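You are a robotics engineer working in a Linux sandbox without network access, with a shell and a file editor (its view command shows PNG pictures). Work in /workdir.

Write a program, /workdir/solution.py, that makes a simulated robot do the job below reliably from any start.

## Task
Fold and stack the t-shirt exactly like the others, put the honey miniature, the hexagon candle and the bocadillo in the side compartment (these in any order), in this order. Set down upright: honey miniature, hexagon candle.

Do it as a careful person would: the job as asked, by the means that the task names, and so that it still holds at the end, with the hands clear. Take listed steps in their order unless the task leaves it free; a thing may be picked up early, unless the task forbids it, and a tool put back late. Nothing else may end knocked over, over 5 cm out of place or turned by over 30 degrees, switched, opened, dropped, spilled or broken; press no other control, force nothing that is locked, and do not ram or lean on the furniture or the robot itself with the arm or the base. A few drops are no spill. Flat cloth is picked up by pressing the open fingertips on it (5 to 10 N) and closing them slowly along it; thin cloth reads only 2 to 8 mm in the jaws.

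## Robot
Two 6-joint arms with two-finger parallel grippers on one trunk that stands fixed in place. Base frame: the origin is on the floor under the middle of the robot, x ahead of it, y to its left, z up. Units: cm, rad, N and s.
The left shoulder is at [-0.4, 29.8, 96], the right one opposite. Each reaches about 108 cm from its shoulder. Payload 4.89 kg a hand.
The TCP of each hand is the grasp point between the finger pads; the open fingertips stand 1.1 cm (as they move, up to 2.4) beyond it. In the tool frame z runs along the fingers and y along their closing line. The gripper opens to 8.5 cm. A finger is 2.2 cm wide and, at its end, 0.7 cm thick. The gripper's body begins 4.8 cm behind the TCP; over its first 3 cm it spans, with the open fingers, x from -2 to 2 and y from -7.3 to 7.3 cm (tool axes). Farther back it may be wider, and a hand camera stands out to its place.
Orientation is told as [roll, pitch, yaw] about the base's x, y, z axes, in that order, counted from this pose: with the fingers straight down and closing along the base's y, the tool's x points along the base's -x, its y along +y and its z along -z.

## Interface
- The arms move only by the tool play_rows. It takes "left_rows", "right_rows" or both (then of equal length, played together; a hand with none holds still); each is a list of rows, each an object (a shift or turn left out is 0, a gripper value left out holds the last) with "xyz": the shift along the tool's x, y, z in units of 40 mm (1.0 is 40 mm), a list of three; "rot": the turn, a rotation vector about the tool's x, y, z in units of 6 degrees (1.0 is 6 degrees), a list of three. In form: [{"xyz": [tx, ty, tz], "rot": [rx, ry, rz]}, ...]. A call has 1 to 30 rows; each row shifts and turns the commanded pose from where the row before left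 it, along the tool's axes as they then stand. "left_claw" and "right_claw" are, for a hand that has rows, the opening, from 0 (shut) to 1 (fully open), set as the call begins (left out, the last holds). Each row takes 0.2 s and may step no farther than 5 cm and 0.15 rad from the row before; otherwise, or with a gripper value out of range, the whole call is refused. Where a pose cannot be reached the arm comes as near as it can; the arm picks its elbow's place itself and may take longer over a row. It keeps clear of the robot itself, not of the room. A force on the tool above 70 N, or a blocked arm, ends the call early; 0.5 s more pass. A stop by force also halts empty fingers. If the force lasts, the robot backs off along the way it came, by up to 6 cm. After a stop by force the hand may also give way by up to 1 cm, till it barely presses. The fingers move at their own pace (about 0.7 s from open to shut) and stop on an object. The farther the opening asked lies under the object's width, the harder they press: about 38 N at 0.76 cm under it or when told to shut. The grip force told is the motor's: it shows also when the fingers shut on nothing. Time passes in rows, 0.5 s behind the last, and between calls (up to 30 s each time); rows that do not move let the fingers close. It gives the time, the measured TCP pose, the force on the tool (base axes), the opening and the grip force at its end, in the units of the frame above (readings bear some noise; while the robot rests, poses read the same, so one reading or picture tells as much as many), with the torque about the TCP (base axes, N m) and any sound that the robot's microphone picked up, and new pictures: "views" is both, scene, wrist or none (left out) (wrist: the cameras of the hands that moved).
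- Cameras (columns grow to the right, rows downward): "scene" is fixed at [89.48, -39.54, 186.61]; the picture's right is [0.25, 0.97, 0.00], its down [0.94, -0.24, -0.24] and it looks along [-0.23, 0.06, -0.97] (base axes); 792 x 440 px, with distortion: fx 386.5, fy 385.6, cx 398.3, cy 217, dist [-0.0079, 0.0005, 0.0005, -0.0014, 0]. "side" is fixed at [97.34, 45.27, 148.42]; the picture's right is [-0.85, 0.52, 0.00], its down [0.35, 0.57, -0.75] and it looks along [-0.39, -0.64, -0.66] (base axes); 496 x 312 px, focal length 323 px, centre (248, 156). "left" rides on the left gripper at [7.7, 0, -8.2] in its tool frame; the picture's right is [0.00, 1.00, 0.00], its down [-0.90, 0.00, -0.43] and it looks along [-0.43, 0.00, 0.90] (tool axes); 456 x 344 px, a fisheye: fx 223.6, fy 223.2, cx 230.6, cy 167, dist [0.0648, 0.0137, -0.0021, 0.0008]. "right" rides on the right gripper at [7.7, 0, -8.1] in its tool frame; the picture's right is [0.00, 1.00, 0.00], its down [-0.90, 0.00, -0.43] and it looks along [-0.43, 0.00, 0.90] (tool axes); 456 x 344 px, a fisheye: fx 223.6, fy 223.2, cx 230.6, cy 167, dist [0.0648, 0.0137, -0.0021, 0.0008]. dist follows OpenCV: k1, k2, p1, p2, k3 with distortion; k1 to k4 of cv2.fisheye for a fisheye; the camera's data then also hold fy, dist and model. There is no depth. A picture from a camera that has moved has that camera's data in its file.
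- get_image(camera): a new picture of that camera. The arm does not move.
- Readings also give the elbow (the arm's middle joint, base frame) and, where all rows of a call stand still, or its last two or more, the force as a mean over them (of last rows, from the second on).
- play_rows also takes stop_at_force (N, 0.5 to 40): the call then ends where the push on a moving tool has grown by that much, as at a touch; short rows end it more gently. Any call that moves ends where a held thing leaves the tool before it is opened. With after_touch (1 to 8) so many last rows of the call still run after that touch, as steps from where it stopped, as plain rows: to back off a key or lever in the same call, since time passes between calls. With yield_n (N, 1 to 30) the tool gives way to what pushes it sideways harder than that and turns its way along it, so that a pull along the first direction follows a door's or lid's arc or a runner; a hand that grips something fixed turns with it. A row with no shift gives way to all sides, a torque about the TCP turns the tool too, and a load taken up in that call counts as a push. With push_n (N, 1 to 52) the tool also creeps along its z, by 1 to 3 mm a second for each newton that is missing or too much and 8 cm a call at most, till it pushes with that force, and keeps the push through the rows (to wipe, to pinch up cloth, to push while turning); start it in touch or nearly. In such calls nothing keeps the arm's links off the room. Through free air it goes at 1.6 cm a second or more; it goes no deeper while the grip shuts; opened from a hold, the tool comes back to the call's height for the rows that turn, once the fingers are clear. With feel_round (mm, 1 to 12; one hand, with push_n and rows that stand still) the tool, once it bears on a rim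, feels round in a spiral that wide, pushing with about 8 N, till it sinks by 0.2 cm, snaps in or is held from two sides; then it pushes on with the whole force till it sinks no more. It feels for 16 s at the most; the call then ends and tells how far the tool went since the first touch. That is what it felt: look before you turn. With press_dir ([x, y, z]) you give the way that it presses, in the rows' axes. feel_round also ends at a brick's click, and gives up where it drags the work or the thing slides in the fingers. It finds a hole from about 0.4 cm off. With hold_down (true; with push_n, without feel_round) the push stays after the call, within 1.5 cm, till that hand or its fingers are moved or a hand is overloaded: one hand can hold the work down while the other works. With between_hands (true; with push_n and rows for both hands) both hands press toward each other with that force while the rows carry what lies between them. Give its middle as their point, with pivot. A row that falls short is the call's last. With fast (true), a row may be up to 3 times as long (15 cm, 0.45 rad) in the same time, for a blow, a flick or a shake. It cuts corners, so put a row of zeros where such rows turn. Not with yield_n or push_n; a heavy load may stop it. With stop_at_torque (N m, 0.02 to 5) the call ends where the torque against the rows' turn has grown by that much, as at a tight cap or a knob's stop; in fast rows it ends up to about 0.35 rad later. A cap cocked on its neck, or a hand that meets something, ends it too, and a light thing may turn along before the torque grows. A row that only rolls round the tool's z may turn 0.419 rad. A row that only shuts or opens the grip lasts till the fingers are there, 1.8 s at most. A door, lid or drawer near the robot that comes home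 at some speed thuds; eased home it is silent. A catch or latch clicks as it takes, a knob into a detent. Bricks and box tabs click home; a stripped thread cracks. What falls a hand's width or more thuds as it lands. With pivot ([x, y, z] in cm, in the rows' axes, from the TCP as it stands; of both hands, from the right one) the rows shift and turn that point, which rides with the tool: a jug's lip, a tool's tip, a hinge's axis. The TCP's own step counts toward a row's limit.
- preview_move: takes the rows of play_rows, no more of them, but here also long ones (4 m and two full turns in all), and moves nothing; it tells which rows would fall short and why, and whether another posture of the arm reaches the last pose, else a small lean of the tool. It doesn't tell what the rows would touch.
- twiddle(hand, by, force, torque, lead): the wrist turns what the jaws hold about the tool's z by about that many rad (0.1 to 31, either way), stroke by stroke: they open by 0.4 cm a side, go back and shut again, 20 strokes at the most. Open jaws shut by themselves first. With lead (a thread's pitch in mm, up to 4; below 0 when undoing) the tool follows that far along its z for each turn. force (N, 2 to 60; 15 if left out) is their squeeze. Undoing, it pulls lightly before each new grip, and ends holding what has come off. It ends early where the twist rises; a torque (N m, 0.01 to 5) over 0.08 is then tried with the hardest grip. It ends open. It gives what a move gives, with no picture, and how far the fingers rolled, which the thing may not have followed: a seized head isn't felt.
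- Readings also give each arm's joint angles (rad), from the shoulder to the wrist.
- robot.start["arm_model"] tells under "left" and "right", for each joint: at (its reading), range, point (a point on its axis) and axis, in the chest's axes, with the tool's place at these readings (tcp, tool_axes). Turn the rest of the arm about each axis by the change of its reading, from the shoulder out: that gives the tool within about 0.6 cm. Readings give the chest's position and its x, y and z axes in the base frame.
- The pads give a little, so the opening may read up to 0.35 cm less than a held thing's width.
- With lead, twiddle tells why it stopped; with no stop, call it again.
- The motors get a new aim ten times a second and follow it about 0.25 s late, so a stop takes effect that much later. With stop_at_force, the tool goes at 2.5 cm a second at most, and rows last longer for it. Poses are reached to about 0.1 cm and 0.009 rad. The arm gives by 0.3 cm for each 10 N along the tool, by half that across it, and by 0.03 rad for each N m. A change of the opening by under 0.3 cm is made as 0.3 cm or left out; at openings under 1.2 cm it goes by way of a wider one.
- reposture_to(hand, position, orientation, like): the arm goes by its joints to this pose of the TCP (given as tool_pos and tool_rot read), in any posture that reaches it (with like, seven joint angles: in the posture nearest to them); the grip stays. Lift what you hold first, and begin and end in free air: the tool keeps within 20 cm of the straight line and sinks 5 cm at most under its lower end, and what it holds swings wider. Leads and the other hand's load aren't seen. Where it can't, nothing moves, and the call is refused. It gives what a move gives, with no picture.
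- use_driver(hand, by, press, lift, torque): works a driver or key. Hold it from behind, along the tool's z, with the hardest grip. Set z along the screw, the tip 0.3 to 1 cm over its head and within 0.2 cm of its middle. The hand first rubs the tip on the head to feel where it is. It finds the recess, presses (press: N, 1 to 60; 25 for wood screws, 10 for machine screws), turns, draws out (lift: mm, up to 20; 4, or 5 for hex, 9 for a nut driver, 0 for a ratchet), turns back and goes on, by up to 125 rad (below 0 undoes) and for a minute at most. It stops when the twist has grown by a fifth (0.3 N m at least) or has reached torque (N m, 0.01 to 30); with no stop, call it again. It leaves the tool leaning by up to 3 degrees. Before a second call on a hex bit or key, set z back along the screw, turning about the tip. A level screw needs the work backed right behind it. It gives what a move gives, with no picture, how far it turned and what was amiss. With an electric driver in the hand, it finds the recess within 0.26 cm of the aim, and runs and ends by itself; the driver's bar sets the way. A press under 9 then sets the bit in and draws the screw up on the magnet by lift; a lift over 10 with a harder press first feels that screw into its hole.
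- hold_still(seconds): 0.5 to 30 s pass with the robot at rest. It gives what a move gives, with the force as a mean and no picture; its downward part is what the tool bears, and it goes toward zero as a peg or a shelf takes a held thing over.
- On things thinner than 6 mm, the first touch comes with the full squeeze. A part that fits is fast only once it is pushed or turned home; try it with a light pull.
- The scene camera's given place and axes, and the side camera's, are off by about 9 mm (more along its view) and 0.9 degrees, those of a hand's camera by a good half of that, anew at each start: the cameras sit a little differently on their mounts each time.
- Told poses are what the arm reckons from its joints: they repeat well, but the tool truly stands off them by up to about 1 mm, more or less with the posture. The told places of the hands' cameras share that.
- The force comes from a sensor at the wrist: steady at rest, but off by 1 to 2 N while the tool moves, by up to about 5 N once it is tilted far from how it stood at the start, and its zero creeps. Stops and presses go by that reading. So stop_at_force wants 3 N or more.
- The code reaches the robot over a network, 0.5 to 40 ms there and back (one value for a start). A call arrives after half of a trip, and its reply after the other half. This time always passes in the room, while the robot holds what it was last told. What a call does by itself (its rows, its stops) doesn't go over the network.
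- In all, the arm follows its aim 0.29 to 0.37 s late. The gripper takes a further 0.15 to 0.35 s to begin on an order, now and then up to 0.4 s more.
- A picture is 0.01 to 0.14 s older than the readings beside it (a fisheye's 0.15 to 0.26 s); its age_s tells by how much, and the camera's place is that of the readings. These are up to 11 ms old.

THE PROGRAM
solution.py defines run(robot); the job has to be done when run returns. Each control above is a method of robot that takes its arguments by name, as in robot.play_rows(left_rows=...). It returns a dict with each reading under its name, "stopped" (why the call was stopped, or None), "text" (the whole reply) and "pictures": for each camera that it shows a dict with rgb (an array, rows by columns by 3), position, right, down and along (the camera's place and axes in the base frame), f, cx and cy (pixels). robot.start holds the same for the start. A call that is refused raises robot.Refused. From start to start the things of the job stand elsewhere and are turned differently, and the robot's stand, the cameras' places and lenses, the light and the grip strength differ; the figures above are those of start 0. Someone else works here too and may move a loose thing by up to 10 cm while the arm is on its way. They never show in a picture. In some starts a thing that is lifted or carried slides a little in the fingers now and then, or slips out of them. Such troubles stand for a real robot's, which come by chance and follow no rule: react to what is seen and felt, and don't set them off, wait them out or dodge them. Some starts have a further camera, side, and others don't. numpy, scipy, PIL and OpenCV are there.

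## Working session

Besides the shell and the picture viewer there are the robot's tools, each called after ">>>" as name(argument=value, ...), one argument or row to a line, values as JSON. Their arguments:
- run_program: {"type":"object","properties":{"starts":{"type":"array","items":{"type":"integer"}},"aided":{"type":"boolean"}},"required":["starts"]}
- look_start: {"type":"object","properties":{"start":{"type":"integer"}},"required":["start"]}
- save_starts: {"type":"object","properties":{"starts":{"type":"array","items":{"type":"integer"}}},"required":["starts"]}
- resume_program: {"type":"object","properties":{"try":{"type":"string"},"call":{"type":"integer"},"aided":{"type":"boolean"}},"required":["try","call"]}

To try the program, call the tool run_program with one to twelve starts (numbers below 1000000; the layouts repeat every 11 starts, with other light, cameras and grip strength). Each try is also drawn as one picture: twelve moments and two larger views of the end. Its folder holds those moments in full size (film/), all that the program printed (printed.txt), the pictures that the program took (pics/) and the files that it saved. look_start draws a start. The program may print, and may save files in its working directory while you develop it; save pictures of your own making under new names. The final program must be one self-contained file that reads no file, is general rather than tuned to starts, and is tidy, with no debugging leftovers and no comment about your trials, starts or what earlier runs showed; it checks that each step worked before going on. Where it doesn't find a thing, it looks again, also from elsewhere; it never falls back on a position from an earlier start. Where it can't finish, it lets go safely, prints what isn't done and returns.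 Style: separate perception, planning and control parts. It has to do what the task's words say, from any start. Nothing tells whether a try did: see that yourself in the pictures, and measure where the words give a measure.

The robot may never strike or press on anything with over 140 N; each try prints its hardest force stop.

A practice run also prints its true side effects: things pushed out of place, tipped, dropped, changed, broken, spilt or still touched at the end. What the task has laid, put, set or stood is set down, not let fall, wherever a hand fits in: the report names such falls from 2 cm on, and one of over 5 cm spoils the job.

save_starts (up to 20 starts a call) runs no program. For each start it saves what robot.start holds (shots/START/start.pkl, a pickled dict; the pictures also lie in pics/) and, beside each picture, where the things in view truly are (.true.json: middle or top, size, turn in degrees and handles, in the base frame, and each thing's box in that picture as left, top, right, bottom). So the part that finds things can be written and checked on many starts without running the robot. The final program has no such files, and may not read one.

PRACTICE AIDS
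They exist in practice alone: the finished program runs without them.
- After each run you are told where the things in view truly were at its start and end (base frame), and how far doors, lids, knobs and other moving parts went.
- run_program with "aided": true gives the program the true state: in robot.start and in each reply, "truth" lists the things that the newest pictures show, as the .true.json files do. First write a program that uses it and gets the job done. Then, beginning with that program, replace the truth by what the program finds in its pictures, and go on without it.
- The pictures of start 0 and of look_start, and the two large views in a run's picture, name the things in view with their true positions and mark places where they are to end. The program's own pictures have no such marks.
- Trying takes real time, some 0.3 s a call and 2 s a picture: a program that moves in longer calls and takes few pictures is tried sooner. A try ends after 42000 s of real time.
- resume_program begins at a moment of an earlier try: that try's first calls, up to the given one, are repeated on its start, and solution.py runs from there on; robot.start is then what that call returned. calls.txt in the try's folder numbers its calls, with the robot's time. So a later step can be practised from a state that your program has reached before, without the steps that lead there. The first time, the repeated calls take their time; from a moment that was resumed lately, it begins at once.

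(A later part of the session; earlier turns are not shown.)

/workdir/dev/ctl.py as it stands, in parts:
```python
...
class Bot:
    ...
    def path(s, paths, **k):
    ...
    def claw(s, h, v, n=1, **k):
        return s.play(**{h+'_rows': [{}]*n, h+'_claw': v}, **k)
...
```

```bash
cd /workdir; ls; wc -l dev/*.py
```

```text
dev
pics
runs
shots
solution.py
start0
v
   98 dev/ctl.py
   69 dev/exp.py
   50 dev/geo.py
   29 dev/kin.py
   21 dev/mont.py
   15 dev/t1.py
   11 dev/t2.py
   13 dev/t3.py
   44 dev/t4.py
   11 dev/t5.py
   25 dev/t6.py
  386 total
```

```bash
cd /workdir; cat dev/ctl.py; cat dev/geo.py; cat dev/kin.py
```

```text
import numpy as np, time, pickle, os
from scipy.spatial.transform import Rotation as Rot
from geo import *
from kin import Kin
np.set_printoptions(precision=1, suppress=True)
R0 = np.diag([-1., 1., -1.])
HANDS = ('left', 'right')
BASE = {'left': np.array([6., 42.]), 'right': np.array([6., -42.])}
Z = np.array([0, 0, 1.])
def rpy2R(r): return Rot.from_euler('xyz', r).as_matrix() @ R0
def R2rpy(R): return Rot.from_matrix(R @ R0).as_euler('xyz')
def unit(v):
    v = np.asarray(v, float); return v/np.linalg.norm(v)
def rot(axis, a): return Rot.from_rotvec(unit(axis)*a).as_matrix()
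def hd(a): return np.array([np.cos(a), np.sin(a), 0.])
def az(v): return np.arctan2(v[1], v[0])
def wrap(a): return (a + np.pi) % (2*np.pi) - np.pi
def frame(z, y):
    z = unit(z); y = np.asarray(y, float); y = unit(y - z*(y @ z))
    return np.stack([np.cross(y, z), y, z], 1)
def down(yaw, tilt=0., toward=None):
    R = rpy2R([0, 0, yaw]); a = yaw if toward is None else toward
    return Rot.from_rotvec(tilt*np.array([np.sin(a), -np.cos(a), 0])).as_matrix() @ R
def roll(R, a): return R @ rot(Z, a)
def tip_ext(w): return 1.1 + 1.35*(1 - (w/8.5)**2.4)

class Bot:
    def __init__(s, robot):
        s.r = robot; s.last = robot.start; s.t0 = time.time(); s.f = open('log.txt', 'a'); s.calls = 0; s.truth = {}
        s.cmd = {h: s.pose(h) for h in HANDS}
        s.note_truth(robot.start)
    def note_truth(s, r):
        for t in r.get('truth') or []:
            if t['name'].startswith('folded') and t['centre'][2] < 77: continue
            s.truth[t['name']] = t
    def say(s, *a): print(*a, file=s.f, flush=True)
    def pose(s, h): return np.array(s.last[h+'_tool_pos']), rpy2R(s.last[h+'_tool_rot'])
    def log(s, tag=''):
        L = s.last
        s.say(f"#{s.calls} [{L['clock']:.1f}s r{time.time()-s.t0:.0f}] {tag}", *[f"{h[0].upper()}{np.array(L[h+'_tool_pos'])} F{np.array(L[h+'_force'])} w{L[h+'_width']} g{L[h+'_grip_force']:.0f}" for h in HANDS], L.get('stopped') or '')
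    def play(s, **k):
        s.last = s.r.play_rows(**k); s.calls += 1
        short = [l for l in s.last['text'].split('\n') if 'out of reach' in l or 'short' in l]
        if short: s.say('   !!', short)
        if s.last['stopped'] or short or 'push_n' in k: s.sync([h for h in HANDS if h+'_rows' in k])
        return bool(s.last['stopped'] or short)
    def sync(s, hands=HANDS):
        for h in hands: s.cmd[h] = s.pose(h)
    def path(s, paths, **k):
        n = len(next(iter(paths.values())))
        for i in range(0, n, 30):
            rows = {}
            for h, P in paths.items():
                p, R = s.cmd[h]; out = []
                for q, Q in P[i:i+30]:
                    out.append({'xyz': list(R.T @ (q - p)/4), 'rot': list(Rot.from_matrix(R.T @ Q).as_rotvec()/np.radians(6))})
                    p, R = q, Q
                s.cmd[h] = p, R; rows[h+'_rows'] = out
            if s.play(**rows, **k): return False
        return True
    def plan(s, ways, step=4.8, turn=0.14, smooth=1):
        """ways: list of {hand: (pos, R)}; returns rows"""
        hands = [h for h in HANDS if any(h in w for w in ways)]; cur = {h: s.cmd[h] for h in hands}
        dense = {h: [cur[h]] for h in hands}; T = [0.]
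        for w in ways:
            n = w.get('n', 1e-6); seg = {}
            for h in hands:
                p, R = cur[h]; q, Q = w.get(h, (None, None)); q = p if q is None else np.array(q, float); Q = R if Q is None else Q
                v = Rot.from_matrix(R.T @ Q).as_rotvec(); cur[h] = q, Q; dense[h].append((q, Q))
                n = max(n, np.linalg.norm(q - p)/step, np.linalg.norm(v)/turn)
            T.append(T[-1] + n)
        N = int(np.ceil(T[-1])); t = np.arange(1, N+1)*T[-1]/N; out = {}
        for h in hands:
            P = np.array([d[0] for d in dense[h]]); Q = Rot.from_matrix([d[1] for d in dense[h]]).as_quat()
            from scipy.spatial.transform import Slerp
            pos = np.stack([np.interp(t, T, P[:, i]) for i in range(3)], 1); qs = Slerp(T, Rot.from_quat(Q))(np.minimum(t, T[-1])).as_quat()
            X = np.vstack([np.r_[P[0], Q[0]], np.hstack([pos, qs])])
            for i in range(1, len(X)):
                if X[i, 3:] @ X[i-1, 3:] < 0: X[i, 3:] *= -1
            if smooth > 1:
                k = np.ones(int(np.ceil(smooth))); k[[0, -1]] -= (len(k) - smooth)/2; k /= k.sum(); m = len(k) - 1
                X = np.vstack([X[:1]]*m + [X] + [X[-1:]]*m); X = np.stack([np.convolve(X[:, i], k, 'valid') for i in range(7)], 1)
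            out[h] = [(x[:3], Rot.from_quat(x[3:]).as_matrix()) for x in X[1:]]
        return out
    def go(s, *ways, step=4.8, turn=0.14, smooth=1, **k):
        if step > 5 or turn > 0.15: k['fast'] = True
        return s.path(s.plan(ways, step, turn, smooth), **k)
    def claw(s, h, v, n=1, **k):
        return s.play(**{h+'_rows': [{}]*n, h+'_claw': v}, **k)
    def pic(s, c, tag=None):
        r = s.r.get_image(camera=c); p = r['pictures'][c]; s.calls += 1; s.note_truth(r)
        if tag:
            pickle.dump({'pic': p, 'truth': r.get('truth'), 'state': {k: v for k, v in r.items() if k not in ('pictures', 'text')}}, open(f'{tag}_{c}.pkl', 'wb'))
        return Cam(p)
    def shirt(s, tag=''):
        t = s.truth['yellow t-shirt']; oc = np.array(t['own_corners'])
        s.say('   shirt', tag, *oc, 'neck', np.array(t['neck']), 'open', t['lies_open'], 'top', t['top_z'])
        return oc
import numpy as np, cv2
from scipy.spatial.transform import Rotation as Rot

class Cam:
    def __init__(s, p):
        s.rgb = p.get('rgb'); s.pos = np.array(p['position'], float)
        s.R = np.array([p['right'], p['down'], p['along']], float)
        s.fx = p['f']; s.fy = p.get('fy', p['f']); s.cx = p['cx']; s.cy = p['cy']
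        s.model = p.get('model', 'pin'); s.dist = np.array(p.get('dist', [0]*5), float)
    def project(s, P):
        P = np.asarray(P, float)
        q = (P - s.pos) @ s.R.T
        if s.model == 'fisheye':
            r = np.hypot(q[..., 0], q[..., 1]) + 1e-9
            t = np.arctan2(r, q[..., 2]); k = s.dist; t2 = t*t
            td = t*(1 + t2*(k[0] + t2*(k[1] + t2*(k[2] + t2*k[3]))))
            x, y = q[..., 0]/r*td, q[..., 1]/r*td
        else:
            z = np.maximum(q[..., 2], 1e-3)
            x, y = q[..., 0]/z, q[..., 1]/z
            k1, k2, p1, p2, k3 = s.dist; r2 = np.minimum(x*x + y*y, 4)
            g = 1 + r2*(k1 + r2*(k2 + r2*k3))
            x, y = x*g + 2*p1*x*y + p2*(r2 + 2*x*x), y*g + p1*(r2 + 2*y*y) + 2*p2*x*y
        return np.stack([s.fx*x + s.cx, s.fy*y + s.cy], -1)
    def rays(s, uv):
        uv = np.asarray(uv, float)
        x = (uv[..., 0] - s.cx)/s.fx; y = (uv[..., 1] - s.cy)/s.fy
        if s.model == 'fisheye':
            td = np.hypot(x, y) + 1e-9; t = td.copy(); k = s.dist
            for _ in range(8):
                t2 = t*t
                t = t - (t*(1 + t2*(k[0] + t2*(k[1] + t2*(k[2] + t2*k[3])))) - td)/(1 + t2*(3*k[0] + t2*(5*k[1] + t2*(7*k[2] + 9*t2*k[3]))))
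            d = np.stack([x/td*np.sin(t), y/td*np.sin(t), np.cos(t)], -1)
        else:
            k1, k2, p1, p2, k3 = s.dist; a, b = x.copy(), y.copy()
            for _ in range(5):
                r2 = a*a + b*b; g = 1 + r2*(k1 + r2*(k2 + r2*k3))
                a, b = (x - 2*p1*a*b - p2*(r2 + 2*a*a))/g, (y - p1*(r2 + 2*b*b) - 2*p2*a*b)/g
            d = np.stack([a, b, np.ones_like(a)], -1); d /= np.linalg.norm(d, axis=-1, keepdims=True)
        return d @ s.R
    def on_plane(s, uv, z):
        d = s.rays(uv)
        return s.pos + d*((z - s.pos[2])/d[..., 2])[..., None]

def ortho(cam, x0, x1, y0, y1, z, res):
    """robot at the bottom, +x up, +y left"""
    xs = np.arange(x1, x0, -res); ys = np.arange(y1, y0, -res)
    X, Y = np.meshgrid(xs, ys, indexing='ij')
    uv = cam.project(np.stack([X, Y, np.full_like(X, z)], -1)).astype(np.float32)
    return cv2.remap(cam.rgb, uv[..., 0], uv[..., 1], cv2.INTER_CUBIC)
import numpy as np
from scipy.spatial.transform import Rotation as Rot
def rod(a, t):
    K = np.array([[0, -a[2], a[1]], [a[2], 0, -a[0]], [-a[1], a[0], 0]])
    return np.eye(3) + np.sin(t)*K + (1 - np.cos(t))*K @ K
class Kin:
    J = [0, 1, 3, 4, 5, 6]
    def __init__(s, start, h):
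        m = start['arm_model'][h]; c = np.array(start['chest position']); A = np.array(start['chest axes']).T
        s.at = np.array(m['at'])[s.J]; s.rng = np.array(m['range'])[s.J]
        s.pt = np.array(m['point'])[s.J] @ A.T + c; s.ax = np.array(m['axis'])[s.J] @ A.T
        s.ax /= np.linalg.norm(s.ax, axis=1, keepdims=True)
        s.tcp = A @ np.array(m['tcp']) + c; s.R = Rot.from_matrix(A @ np.array(m['tool_axes']).T).as_matrix()
    def fk(s, q):
        R = np.eye(3); t = np.zeros(3); P = []; X = []
        for i in range(6):
            P.append(R @ s.pt[i] + t); X.append(R @ s.ax[i])
            Q = rod(s.ax[i], q[i] - s.at[i]); t = t + R @ (s.pt[i] - Q @ s.pt[i]); R = R @ Q
        return R @ s.tcp + t, R @ s.R, np.array(P), np.array(X)
    def ik(s, p, R, q, it=40):
        q = np.array(q, float)
        for _ in range(it):
            a, A, P, X = s.fk(q)
            e = np.r_[p - a, 30*Rot.from_matrix(R @ A.T).as_rotvec()]
            if np.linalg.norm(e) < 0.02: break
            Jm = np.vstack([np.cross(X, a - P).T, 30*X.T])
            d = Jm.T @ np.linalg.solve(Jm @ Jm.T + 2*np.eye(6), e)
            q = np.clip(q + d*min(1, 0.4/np.abs(d).max()), s.rng[:, 0], s.rng[:, 1])
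        return q, np.linalg.norm(e)
```

```bash
cd /workdir; cat dev/exp.py; cat solution.py; cat dev/mont.py; ls runs; ls v
```

```text
from ctl import *
TZ = 74.5
def pinch(b, h, g, R, w=5.0, press=0.3):
    g = np.r_[g[:2], TZ]; t = g - R[:, 2]*tip_ext(w) + Z*(abs(R[2, 0])*1.1)
    b.go({h: (t + Z*9, R)}, {h: (t + Z*2, R)}, step=9, turn=0.3, smooth=2, **{h+'_claw': w/8.5})
    b.go({h: (t + Z*(0.2 - press), R)}); b.log('pressed')
    b.claw(h, 0); b.log('shut')
def air_grasp(b, h, g, R, back=9, via=()):
    t = g - R[:, 2]*0.6
    b.go(*via, {h: (t - R[:, 2]*back, R)}, {h: (t, R)}, step=8, turn=0.3, smooth=2, **{h+'_claw': 1})
    b.claw(h, 0); b.log('air grasp')
def stretch(b, fmax=3.0, dmax=60):
    f0 = {h: np.array(b.last[h+'_force']) for h in HANDS}
    for i in range(12):
        u = unit(b.cmd['left'][0] - b.cmd['right'][0])
        b.go({'left': (b.cmd['left'][0] + u*0.7, None), 'right': (b.cmd['right'][0] - u*0.7, None)})
        f = ((np.array(b.last['right_force']) - f0['right']) - (np.array(b.last['left_force']) - f0['left'])) @ u/2
        d = np.linalg.norm(b.pose('left')[0] - b.pose('right')[0]); b.say('   stretch', round(d, 1), round(f, 2))
        if f > fmax or d > dmax: break
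    return d
def top_views(b, tag):
    b.go({'left': ([50, 45, 120], down(-0.3)), 'right': ([78, 2, 118], down(0.3, -0.44))}, step=12, turn=0.35, smooth=2)
    b.pic('right', tag); b.go({'right': ([50, -40, 118], down(0))}, step=12, turn=0.35, smooth=2); b.pic('scene', tag); b.shirt(tag); b.log(tag)
def run(robot, s):
    b = Bot(robot); k = s//11; oc = b.shirt()
    mode = ['hem', 'hem', 'hem', 'diag', 'diag', 'sleeves', 'sleeves', 'side', 'wedge', 'wedge', 'wedge1', 'hem'][k]; b.say(mode)
    rng = np.random.default_rng(s)
    S = np.array([72, 0, 148.]); aR, aL = 0.75, -0.75
    b.go({'left': ([45, 28, 112], down(aL, 1.05)), 'right': ([70, -18, 95], down(0.4))}, step=12, turn=0.35, smooth=2)
    pinch(b, 'right', oc[3] + np.r_[rng.normal(0, 0.4, 2), 0], down(0.4 + rng.normal(0, 0.2)))
    b.go({'right': (b.cmd['right'][0] + Z*20, None)}, {'right': (S, down(aR, 1.05))}, step=8, turn=0.25, smooth=5.5); b.log('hung')
    b.pic('left', 'h1'); oc = b.shirt('h1')
    def lay_wedge(h):
        a = {'left': aL, 'right': aR}[h]; sg = 1 if h == 'right' else -1
        b.go({h: ([85, 25*sg, 128], down(a*0.6, 0.9))}, {h: ([85, 15*sg, 108], down(a*0.6, 0.7))}, {h: ([82, -25*sg, 80], down(0, 0.3))}, step=6, turn=0.2, smooth=3)
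        b.claw(h, 0.5); b.go({h: (b.cmd[h][0] + Z*15, None)}, step=8); top_views(b, 'w')
    if mode == 'wedge1': return lay_wedge('right')
    i1 = 2 if mode == 'sleeves' else int(np.argmin(oc[:2, 2]))
    air_grasp(b, 'left', oc[i1] + Z*1.5, down(aL, 1.05)); b.pic('left', 'g1'); b.shirt('g1')
    dist = {'hem': 27, 'diag': 46, 'sleeves': 42, 'side': 31}.get(mode)
    if mode in ('diag', 'sleeves'):
        pass
    else:
        b.go({'left': (S + [0, 15, -15], None), 'right': (S + [0, -15, -22], None)}, step=8, smooth=3)
        b.claw('right', 1)
        b.go({'right': ([48, -28, 118], down(aR, 1.1)), 'left': (S, None)}, step=8, smooth=5.5); b.log('hung2')
        b.go({'left': (S, None), 'n': 5})
        b.pic('right', 'h2'); b.pic('side', 'h2') if 'side' in robot.start['pictures'] else 0; oc = b.shirt('h2')
        if mode == 'wedge': return lay_wedge('left')
        i2 = 1 - i1 if mode == 'hem' else (2 if i1 == 1 else 3)
        if mode == 'side': i2 = [2, 3][int(np.argmax(oc[2:, 2]))]
        for rep in range(2):
            out = az(oc[i2] - oc[i1]); want = wrap(out + np.pi); b.say('   approach wanted', round(want, 2))
            a = aR + np.clip(wrap(want - aR), -1.2, 1.0); turn = np.clip(wrap(a - want), -0.9, 0.9)
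            if rep or abs(turn) < 0.3: break
            b.go({'left': (S, down(aL + turn, 1.05))}, smooth=5.5); b.go({'left': (S, None), 'n': 3}); b.pic('right', 'h3'); oc = b.shirt('h3')
        R = down(a, 1.2); g = oc[i2] + hd(a)*0.8 + Z*0.5
        air_grasp(b, 'right', g, R, via=[{'right': (g - R[:, 2]*18, R)}]); b.pic('right', 'g2'); b.shirt('g2')
        b.go({'right': (g - hd(a)*12 + Z*3, None)}, step=8)
    b.go({'left': ([80, dist/2, 130], down(-1.0, 0.9)), 'right': ([80, -dist/2, 130], down(1.0, 0.9))}, step=6, turn=0.2, smooth=5.5); b.log('level')
    d = stretch(b); b.pic('scene', 's'); b.pic('side', 's') if 'side' in robot.start['pictures'] else 0; b.pic('right', 's'); b.shirt('s')
    d -= 1.0
    two = lambda x, z, t: {'left': ([x, d/2, z], down(-0.7, t)), 'right': ([x, -d/2, z], down(0.7, t))}
    L = {'hem': 46, 'diag': 32, 'sleeves': 40, 'side': 42}[mode]
    b.go(two(102, TZ + L + 5, 0.9), step=6, smooth=5.5)
    b.go(two(96, TZ + L - 6, 0.9), two(78, TZ + L*0.4, 0.7), two(66, 79.5, 0.6), two(62, 78.5, 0.6), smooth=2); b.log('laid')
    b.play(left_rows=[{}], right_rows=[{}], left_claw=0.5, right_claw=0.5)
    b.go({h: (b.cmd[h][0] - b.cmd[h][1][:, 2]*8 + Z*8, None) for h in HANDS}, step=8)
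    top_views(b, 'f')
import sys, os
sys.path.insert(0, '/workdir/dev')
def run(robot):
    import exp
    exp.run(robot, int(os.getcwd().split('start')[-1].split('_')[0]))
#!/usr/bin/env python3
"""mont.py out cols height files... (pkl or png)"""
import sys, pickle, cv2, numpy as np, os
def load(f):
    if f.endswith('.pkl'): return np.ascontiguousarray(pickle.load(open(f,'rb'))['pic']['rgb'][...,::-1])
    return cv2.imread(f)
def grid(ims, cols, H=None):
    if H: ims=[cv2.resize(i,(int(i.shape[1]*H/i.shape[0]),H),interpolation=cv2.INTER_CUBIC if H>i.shape[0] else cv2.INTER_AREA) for i in ims]
    h=max(i.shape[0] for i in ims)
    ims=[np.pad(i,((0,h-i.shape[0]),(0,2),(0,0))) for i in ims]
    rows=[np.hstack(ims[i:i+cols]) for i in range(0,len(ims),cols)]
    w=max(r.shape[1] for r in rows)
    return np.vstack([np.pad(r,((0,2),(0,w-r.shape[1]),(0,0))) for r in rows])
def label(im,t):
    cv2.putText(im,t,(4,14),0,0.5,(0,0,0),3); cv2.putText(im,t,(4,14),0,0.5,(255,255,255),1); return im
if __name__=='__main__':
    out,cols,H=sys.argv[1],int(sys.argv[2]),int(sys.argv[3]); ims=[]
    for f in sys.argv[4:]:
        i=load(f); i=cv2.resize(i,(int(i.shape[1]*H/i.shape[0]),H),interpolation=cv2.INTER_CUBIC if H>i.shape[0] else cv2.INTER_AREA)
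        ims.append(label(i,f.split('start')[-1].rsplit('.',1)[0]))
    cv2.imwrite(out,grid(ims,cols))
002_start1
003_start0
004_start0
004_start2
004_start4
004_start9
005_start101
005_start112
005_start123
005_start13
005_start2
005_start24
005_start35
005_start46
005_start57
005_start68
005_start79
005_start90
a.png
b.png
m0.png
m1.png
```

View /workdir/start0/pics/000_scene.png

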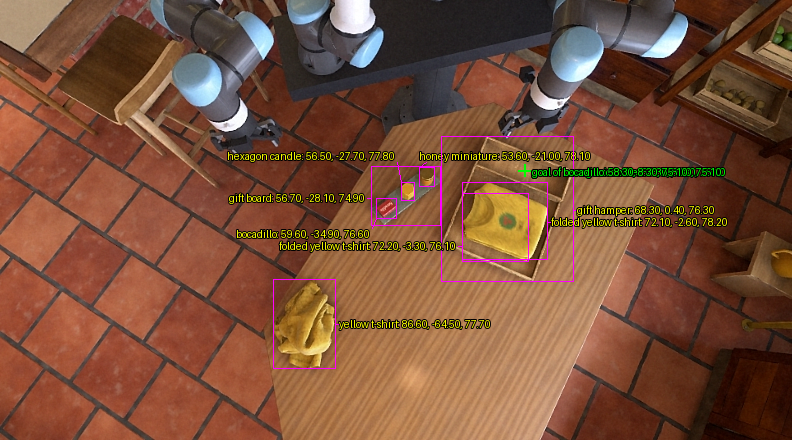

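```bash
cd /workdir; cat dev/t4.py; cat dev/t6.py; ls runs/005_start57 runs/005_start57/film runs/004_start4; cat runs/005_start57/log.txt; cat shots/0/*scene*.true.json | head -c 5000; ls shots/0 shots/0/*
```

```text
import pickle, numpy as np, cv2, json
from geo import *; from mont import *
from scipy.ndimage import map_coordinates
POLY=np.array([[24,0],[96,0],[120,24],[120,80],[0,80],[0,24]],float)
def edge_pts():
    P=[];N=[]
    for a,b in zip(POLY,np.roll(POLY,-1,0)):
        n=int(np.linalg.norm(b-a)/2); t=(b-a)/np.linalg.norm(b-a)
        P+=list(np.linspace(a,b,n)); N+=[[-t[1],t[0]]]*n
    return np.array(P),np.array(N)
P,N=edge_pts(); out={}; ims=[]
for L in range(11):
    cams=[Cam(pickle.load(open(f'../shots/{s}/start.pkl','rb'))['pictures']['scene']) for s in (L,L+11) if s<20]
    gs=[np.log((cv2.GaussianBlur(c.rgb.astype(np.float32),(0,0),1.5)[...,1]+1)/(cv2.GaussianBlur(c.rgb.astype(np.float32),(0,0),1.5)[...,0]+1)) for c in cams]
    A=np.array([[0,-1],[1,0.]]) if L==2 else np.array([[1,-1],[1,1]])*np.sqrt(.5)
    A=A if L!=2 else np.array([[0,-1],[1,0.]])
    best=(-9,)
    def sc(o):
        t=0
        for c,g in zip(cams,gs):
            v=[map_coordinates(g,c.project(np.c_[(P+N*k)@A+o,np.full(len(P),74.5)]).T[::-1],order=1,cval=np.nan) for k in (1,-1)]
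            t+=np.nansum(np.clip(v[0]-v[1],-0.15,0.15))
        return t
    c0=(60,87) if L==2 else (14,-14)
    best=max(((sc(np.array([x,y])),x,y) for x in np.arange(c0[0]-14,c0[0]+14,1.) for y in np.arange(c0[1]-22,c0[1]+22,1.)))
    o=np.array(best[1:]); f=lambda p:(np.array(p)[...,:2]-o)@A.T
    th={t['name']:t for c in('side','left','right','scene') for t in json.load(open(f'../shots/{L}/pics/000_{c}.true.json'))['things']}
    def rect(t):
        a=np.radians(t['yaw']); R=np.array([[np.cos(a),np.sin(a)],[-np.sin(a),np.cos(a)]])
        return np.array([[1,1],[-1,1],[-1,-1],[1,-1]])*np.array(t['size'][:2])/2@R+t['centre'][:2]
    th.setdefault('gift hamper',dict(centre=[96.7,57.3],size=[36,28],yaw=86)); th.setdefault('gift board',dict(centre=[74.2,52.9],size=[22,6.5],yaw=86))
    out[L]=dict(table=POLY@A+o,hamper=rect(th['gift hamper']),board=rect(th['gift board']),A=A,o=o)
    print(L,o,'Lbase',f([6,42]).round(0),'Rbase',f([6,-42]).round(0))
    im=np.full((360,480,3),255,np.uint8); g=lambda p:np.round(np.stack([(p[...,0]+5)*3.6,(90-p[...,1])*3.6],-1)).astype(int)
    cv2.polylines(im,[g(POLY)],True,(0,0,0),2)
    for k in('hamper','board'): cv2.fillPoly(im,[g(f(out[L][k]))],(60,100,160))
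    cv2.circle(im,tuple(g(f(th['yellow t-shirt']['centre']))),35,(0,200,230),-1)
    for y,c in((42,(0,160,0)),(-42,(200,0,0))):
        for r in (92,105): cv2.circle(im,tuple(g(f([6,y]))),int(r*3.6),c,1+(r>100))
    for u in range(0,121,10):
        for v in range(0,81,10): cv2.circle(im,tuple(g(np.array([u,v]))),1,(0,0,0),-1)
    ims.append(label(im,str(L)))
pickle.dump(out,open('layouts.pkl','wb'))
cv2.imwrite('../v/a.png',grid(ims,4))
import pickle, numpy as np, cv2
from scipy.ndimage import distance_transform_edt as edt, map_coordinates
from mont import *
Ls=pickle.load(open('layouts.pkl','rb'))
half=np.array([[15.5,0],[15.7,12],[16,25],[21,25],[24.5,32],[15,40],[6,44]]); OUT=np.vstack([half,half[::-1]*[-1,1],[[0,0]]])
LB,RB=np.array([6,42]),np.array([6,-42])
def sdf(polys):
    m=np.zeros((200,260),np.uint8)
    for p in polys: cv2.fillPoly(m,[np.round(np.c_[p[:,1]+130,p[:,0]]*16).astype(int)],1,shift=4)
    return edt(m==0)-edt(m>0)
res={}
for L,d in Ls.items():
    tab=-sdf([d['table']]); obs=sdf([d['hamper'],d['board']]); 
    look=lambda F,p: map_coordinates(F,[p[...,0],p[...,1]+130],order=1,mode='nearest')
    X,Y,A=np.meshgrid(np.arange(60,110,1.5),np.arange(-80,40,1.5),np.radians(np.arange(0,360,5)),indexing='ij')
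    c=np.stack([X,Y],-1).reshape(-1,2); A=A.ravel(); a=np.c_[np.cos(A),np.sin(A)]; n=np.c_[-a[:,1],a[:,0]]
    W=lambda p: c+p[0]*n+(p[1]-22)*a
    rl=lambda p:105-np.linalg.norm(W(p)-LB,axis=1); rr=lambda p:105-np.linalg.norm(W(p)-RB,axis=1)
    base=np.min([np.minimum(look(tab,W(p))-0,look(obs,W(p))-0) for p in OUT]+[np.maximum(rl(p),rr(p)) for p in [(14,1.5),(-14,1.5),(20,30),(-20,30),(0,41)]],0)
    txt=f'{L}: flat {base.max():.1f}'
    for name,pts in dict(slv=[(23,0),(23,31)],rev=[(23,14),(23,42)],hem=[(14.5,43),(14.5,1)],shl=[(14,0),(14,39)]).items():
        for sg in (1,-1):
            m=np.min([base]+[rl((sg*x,y)) for x,y in pts]+[rr((-sg*x,y)) for x,y in pts],0); i=m.argmax()
            txt+=f' | {name}{sg:+d} {m[i]:5.1f} a{np.degrees(A[i]):4.0f}'
    print(txt)
runs/004_start4:
calls.txt
film
film.png
pics
pile0_right.pkl
pile1_right.pkl
pile2_right.pkl
pile3_right.pkl
printed.txt
solution.py

runs/005_start57:
calls.txt
f_right.pkl
f_scene.pkl
film
film.png
g1_left.pkl
h1_left.pkl
log.txt
pics
printed.txt
s_right.pkl
s_scene.pkl
s_side.pkl
solution.py

runs/005_start57/film:
00_0s.png
01_5s.png
02_12s.png
03_17s.png
04_23s.png
05_28s.png
06_28s.png
07_28s.png
08_35s.png
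09_40s.png
10_42s.png
11_42s.png
   shirt  [80.7 -4.3 74.7] [77.5 -3.  74.6] [71.2  3.8 74.6] [ 79.7 -14.6  75. ] neck [73.  -6.9 74.7] open 0.19 top 85.0
sleeves
#3 [6.1s r95] pressed L[ 45.  28. 112.] F[ 0.8  0.3 -1.3] w8.51 g0 R[ 79.9 -14.4  77.1] F[-1.8  0.  13.6] w5.12 g4 
#4 [11.7s r348] shut L[ 45.   28.  112.1] F[ 0.4 -0.2 -0.9] w8.51 g0 R[ 79.9 -14.3  77.4] F[-2.2  1.8 18.5] w0.26 g9 
#5 [15.4s r497] hung L[ 45.  28. 112.] F[ 0.5 -0.1 -1. ] w8.51 g0 R[ 72.   -0.1 148. ] F[-2.2  1.3  2.1] w0.26 g9 
   shirt h1 [ 69.9  -2.4 114.3] [80.6 -2.7 99. ] [ 70.5   3.9 100.2] [ 73.5   1.2 146.5] neck [ 74.2  -3.5 122.6] open 0.12 top 148.8
#8 [19.8s r651] air grasp L[ 70.1   4.2 102. ] F[ 0.8  0.  -0.6] w0.33 g39 R[ 72.  -0. 148.] F[-2.1  1.6  3.1] w0.26 g9 
   shirt g1 [ 69.8  -2.  114.2] [80.3 -0.3 98.8] [ 70.2   4.  100.1] [ 73.5   1.2 146.5] neck [ 74.4  -2.6 122.4] open 0.11 top 148.8
#10 [22.7s r783] level L[ 80.  21. 130.] F[ 0.6 -0.7 -1.2] w0.33 g39 R[ 80.1 -21.  130. ] F[-1.3  2.7  2.2] w0.23 g9 
   stretch 43.4 -0.1
   stretch 44.9 -0.05
   stretch 46.2 0.35
   stretch 47.6 1.05
   stretch 49.0 1.6
   stretch 50.4 2.2
   stretch 51.6 3.75
   shirt s [ 81.4 -10.2 100.5] [ 82.2  18.3 102.2] [ 79.9  25.8 128.1] [ 81.  -24.4 128.2] neck [ 79.8   2.6 123.7] open 0.14 top 132.7
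#22 [34.5s r1203] laid L[62.  25.2 78.5] F[ 0.4 -2.8 -1.4] w0.33 g38 R[ 62.  -25.2  78.5] F[-1.1  3.9  1.9] w0.26 g9 
   !! ['right hand out of reach, approached as far as the arm can: row 4 (row 4: joint 3 at its end (1 is at the shoulder); short by 5.0 cm and 0.122 rad)']
   shirt f [ 93.2 -10.8  74.7] [91.2 18.8 75.3] [60.4 25.8 74.6] [ 65.4 -16.   65.7] neck [65.2  2.3 74.7] open 0.75 top 77.4
#28 [41.7s r1299] f L[ 51.   42.9 116.6] F[ 0.6  0.4 -0.1] w4.32 g0 R[ 50.  -40.  118.1] F[0.4 0.4 0.6] w4.29 g0 
shots/0/start.pkl

shots/0:
pics
start.pkl

shots/0/pics:
000_left.json
000_left.png
000_left.true.json
000_right.json
000_right.png
000_right.true.json
000_scene.json
000_scene.png
000_scene.true.json
000_side.json
000_side.png
000_side.true.jsoncat: 'shots/0/*scene*.true.json': No such file or directory
```

```bash
cd /workdir/dev; python t4.py; python mont.py ../v/b.png 3 420 ../runs/005_start57/f_right.pkl ../runs/005_start68/f_right.pkl ../runs/004_start4/pile0_right.pkl ../runs/004_start4/pile1_right.pkl ../runs/004_start4/pile2_right.pkl ../runs/005_start57/s_side.pkl
```

```text
0 [ 17. -10.] Lbase [-45.  29.] Rbase [ 15. -30.]
1 [ 8. -8.] Lbase [-37.  34.] Rbase [ 23. -25.]
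2 [59. 87.] Lbase [ 45. -53.] Rbase [129. -53.]
3 [ 12. -15.] Lbase [-45.  36.] Rbase [ 15. -23.]
4 [  8. -23.] Lbase [-47.  45.] Rbase [ 12. -15.]
5 [  8. -15.] Lbase [-42.  39.] Rbase [ 18. -21.]
6 [16. -9.] Lbase [-43.  29.] Rbase [ 16. -30.]
7 [  8. -15.] Lbase [-42.  39.] Rbase [ 18. -21.]
8 [  8. -24.] Lbase [-48.  45.] Rbase [ 11. -14.]
9 [ 13. -14.] Lbase [-45.  35.] Rbase [ 15. -25.]
10 [17. -7.] Lbase [-42.  27.] Rbase [ 17. -33.]
```

View /workdir/v/a.png

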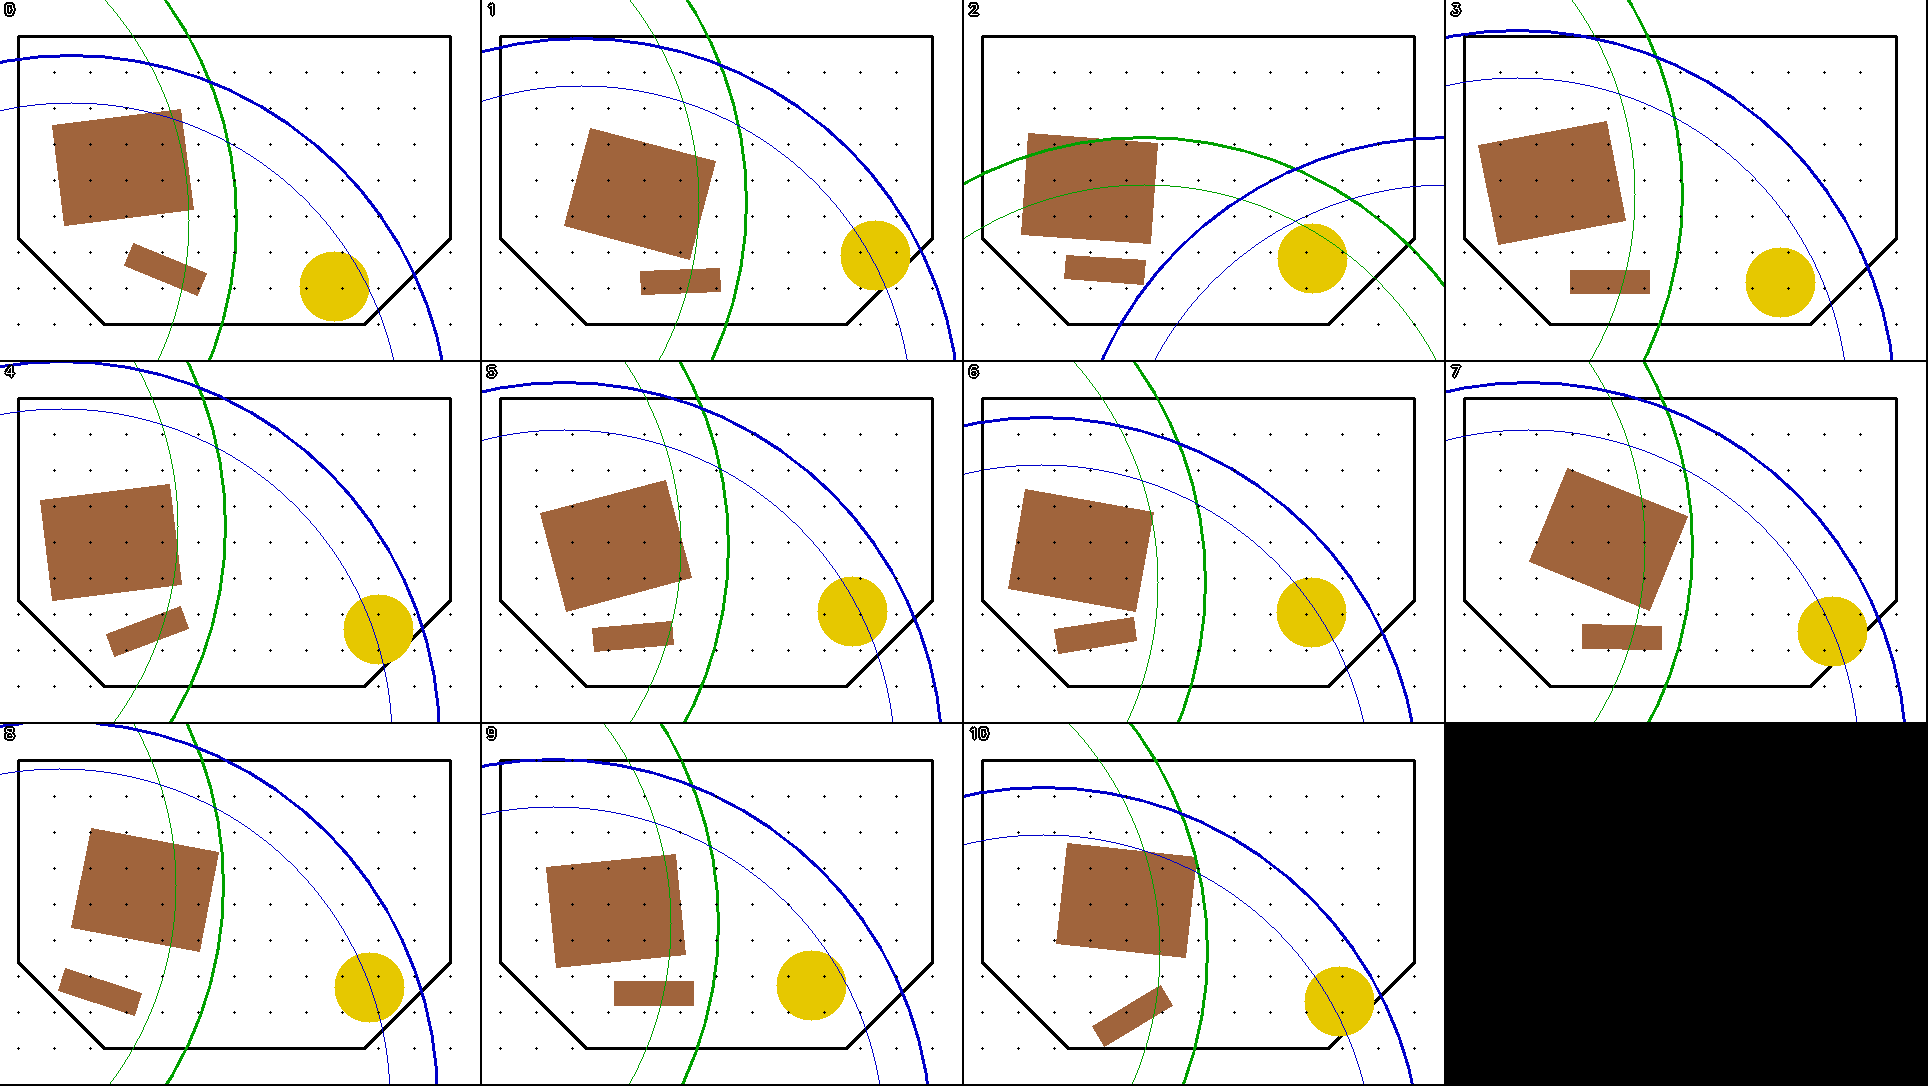

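View /workdir/v/b.png

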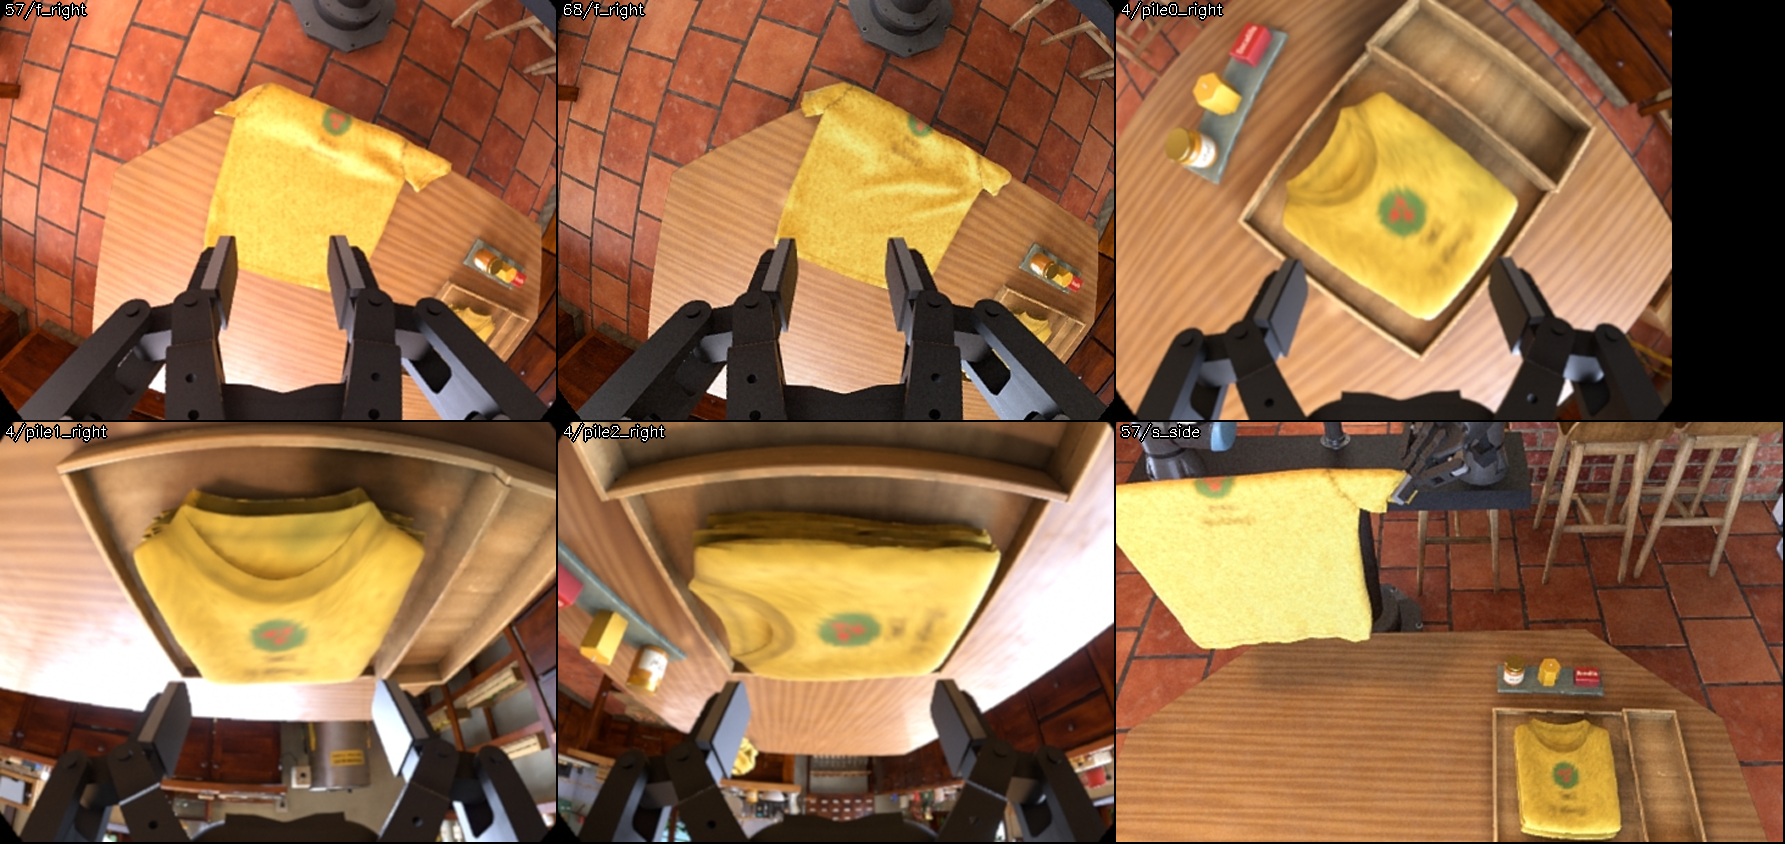

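```bash
cd /workdir; cut -c1-220 runs/005_start57/calls.txt | head -12; cp dev/exp.py dev/exp5.py; cat > dev/exp.py <<'EOF'
from ctl import *
def run(robot, s):
    b = Bot(robot); print('begin', time.strftime('%T'), os.getcwd()[-16:], robot.start['clock'])
    for n in (1, 4):
        t = b.last['clock']; b.claw('left', 0, n); print('shut', n, round(b.last['clock'] - t, 2), b.last['left_width'])
        t = b.last['clock']; b.claw('left', 0.5, n); print('open', n, round(b.last['clock'] - t, 2), b.last['left_width'])
    time.sleep(20); print('end', time.strftime('%T'))
EOF
cat > solution.py <<'EOF'
import sys, os, re
sys.path.insert(0, '/workdir/dev')
def run(robot):
    import exp
    m = re.search(r'start(\d+)', os.getcwd())
    exp.run(robot, int(m.group(1)) if m else 0)
EOF
```

```text
1 2.8 s play_rows
2 5.3 s play_rows
3 6.1 s play_rows
4 11.7 s play_rows
5 15.4 s play_rows
6 15.4 s get_image
7 17.4 s play_rows
8 19.8 s play_rows
9 19.9 s get_image
10 22.7 s play_rows
11 23.5 s play_rows
12 24.3 s play_rows
```

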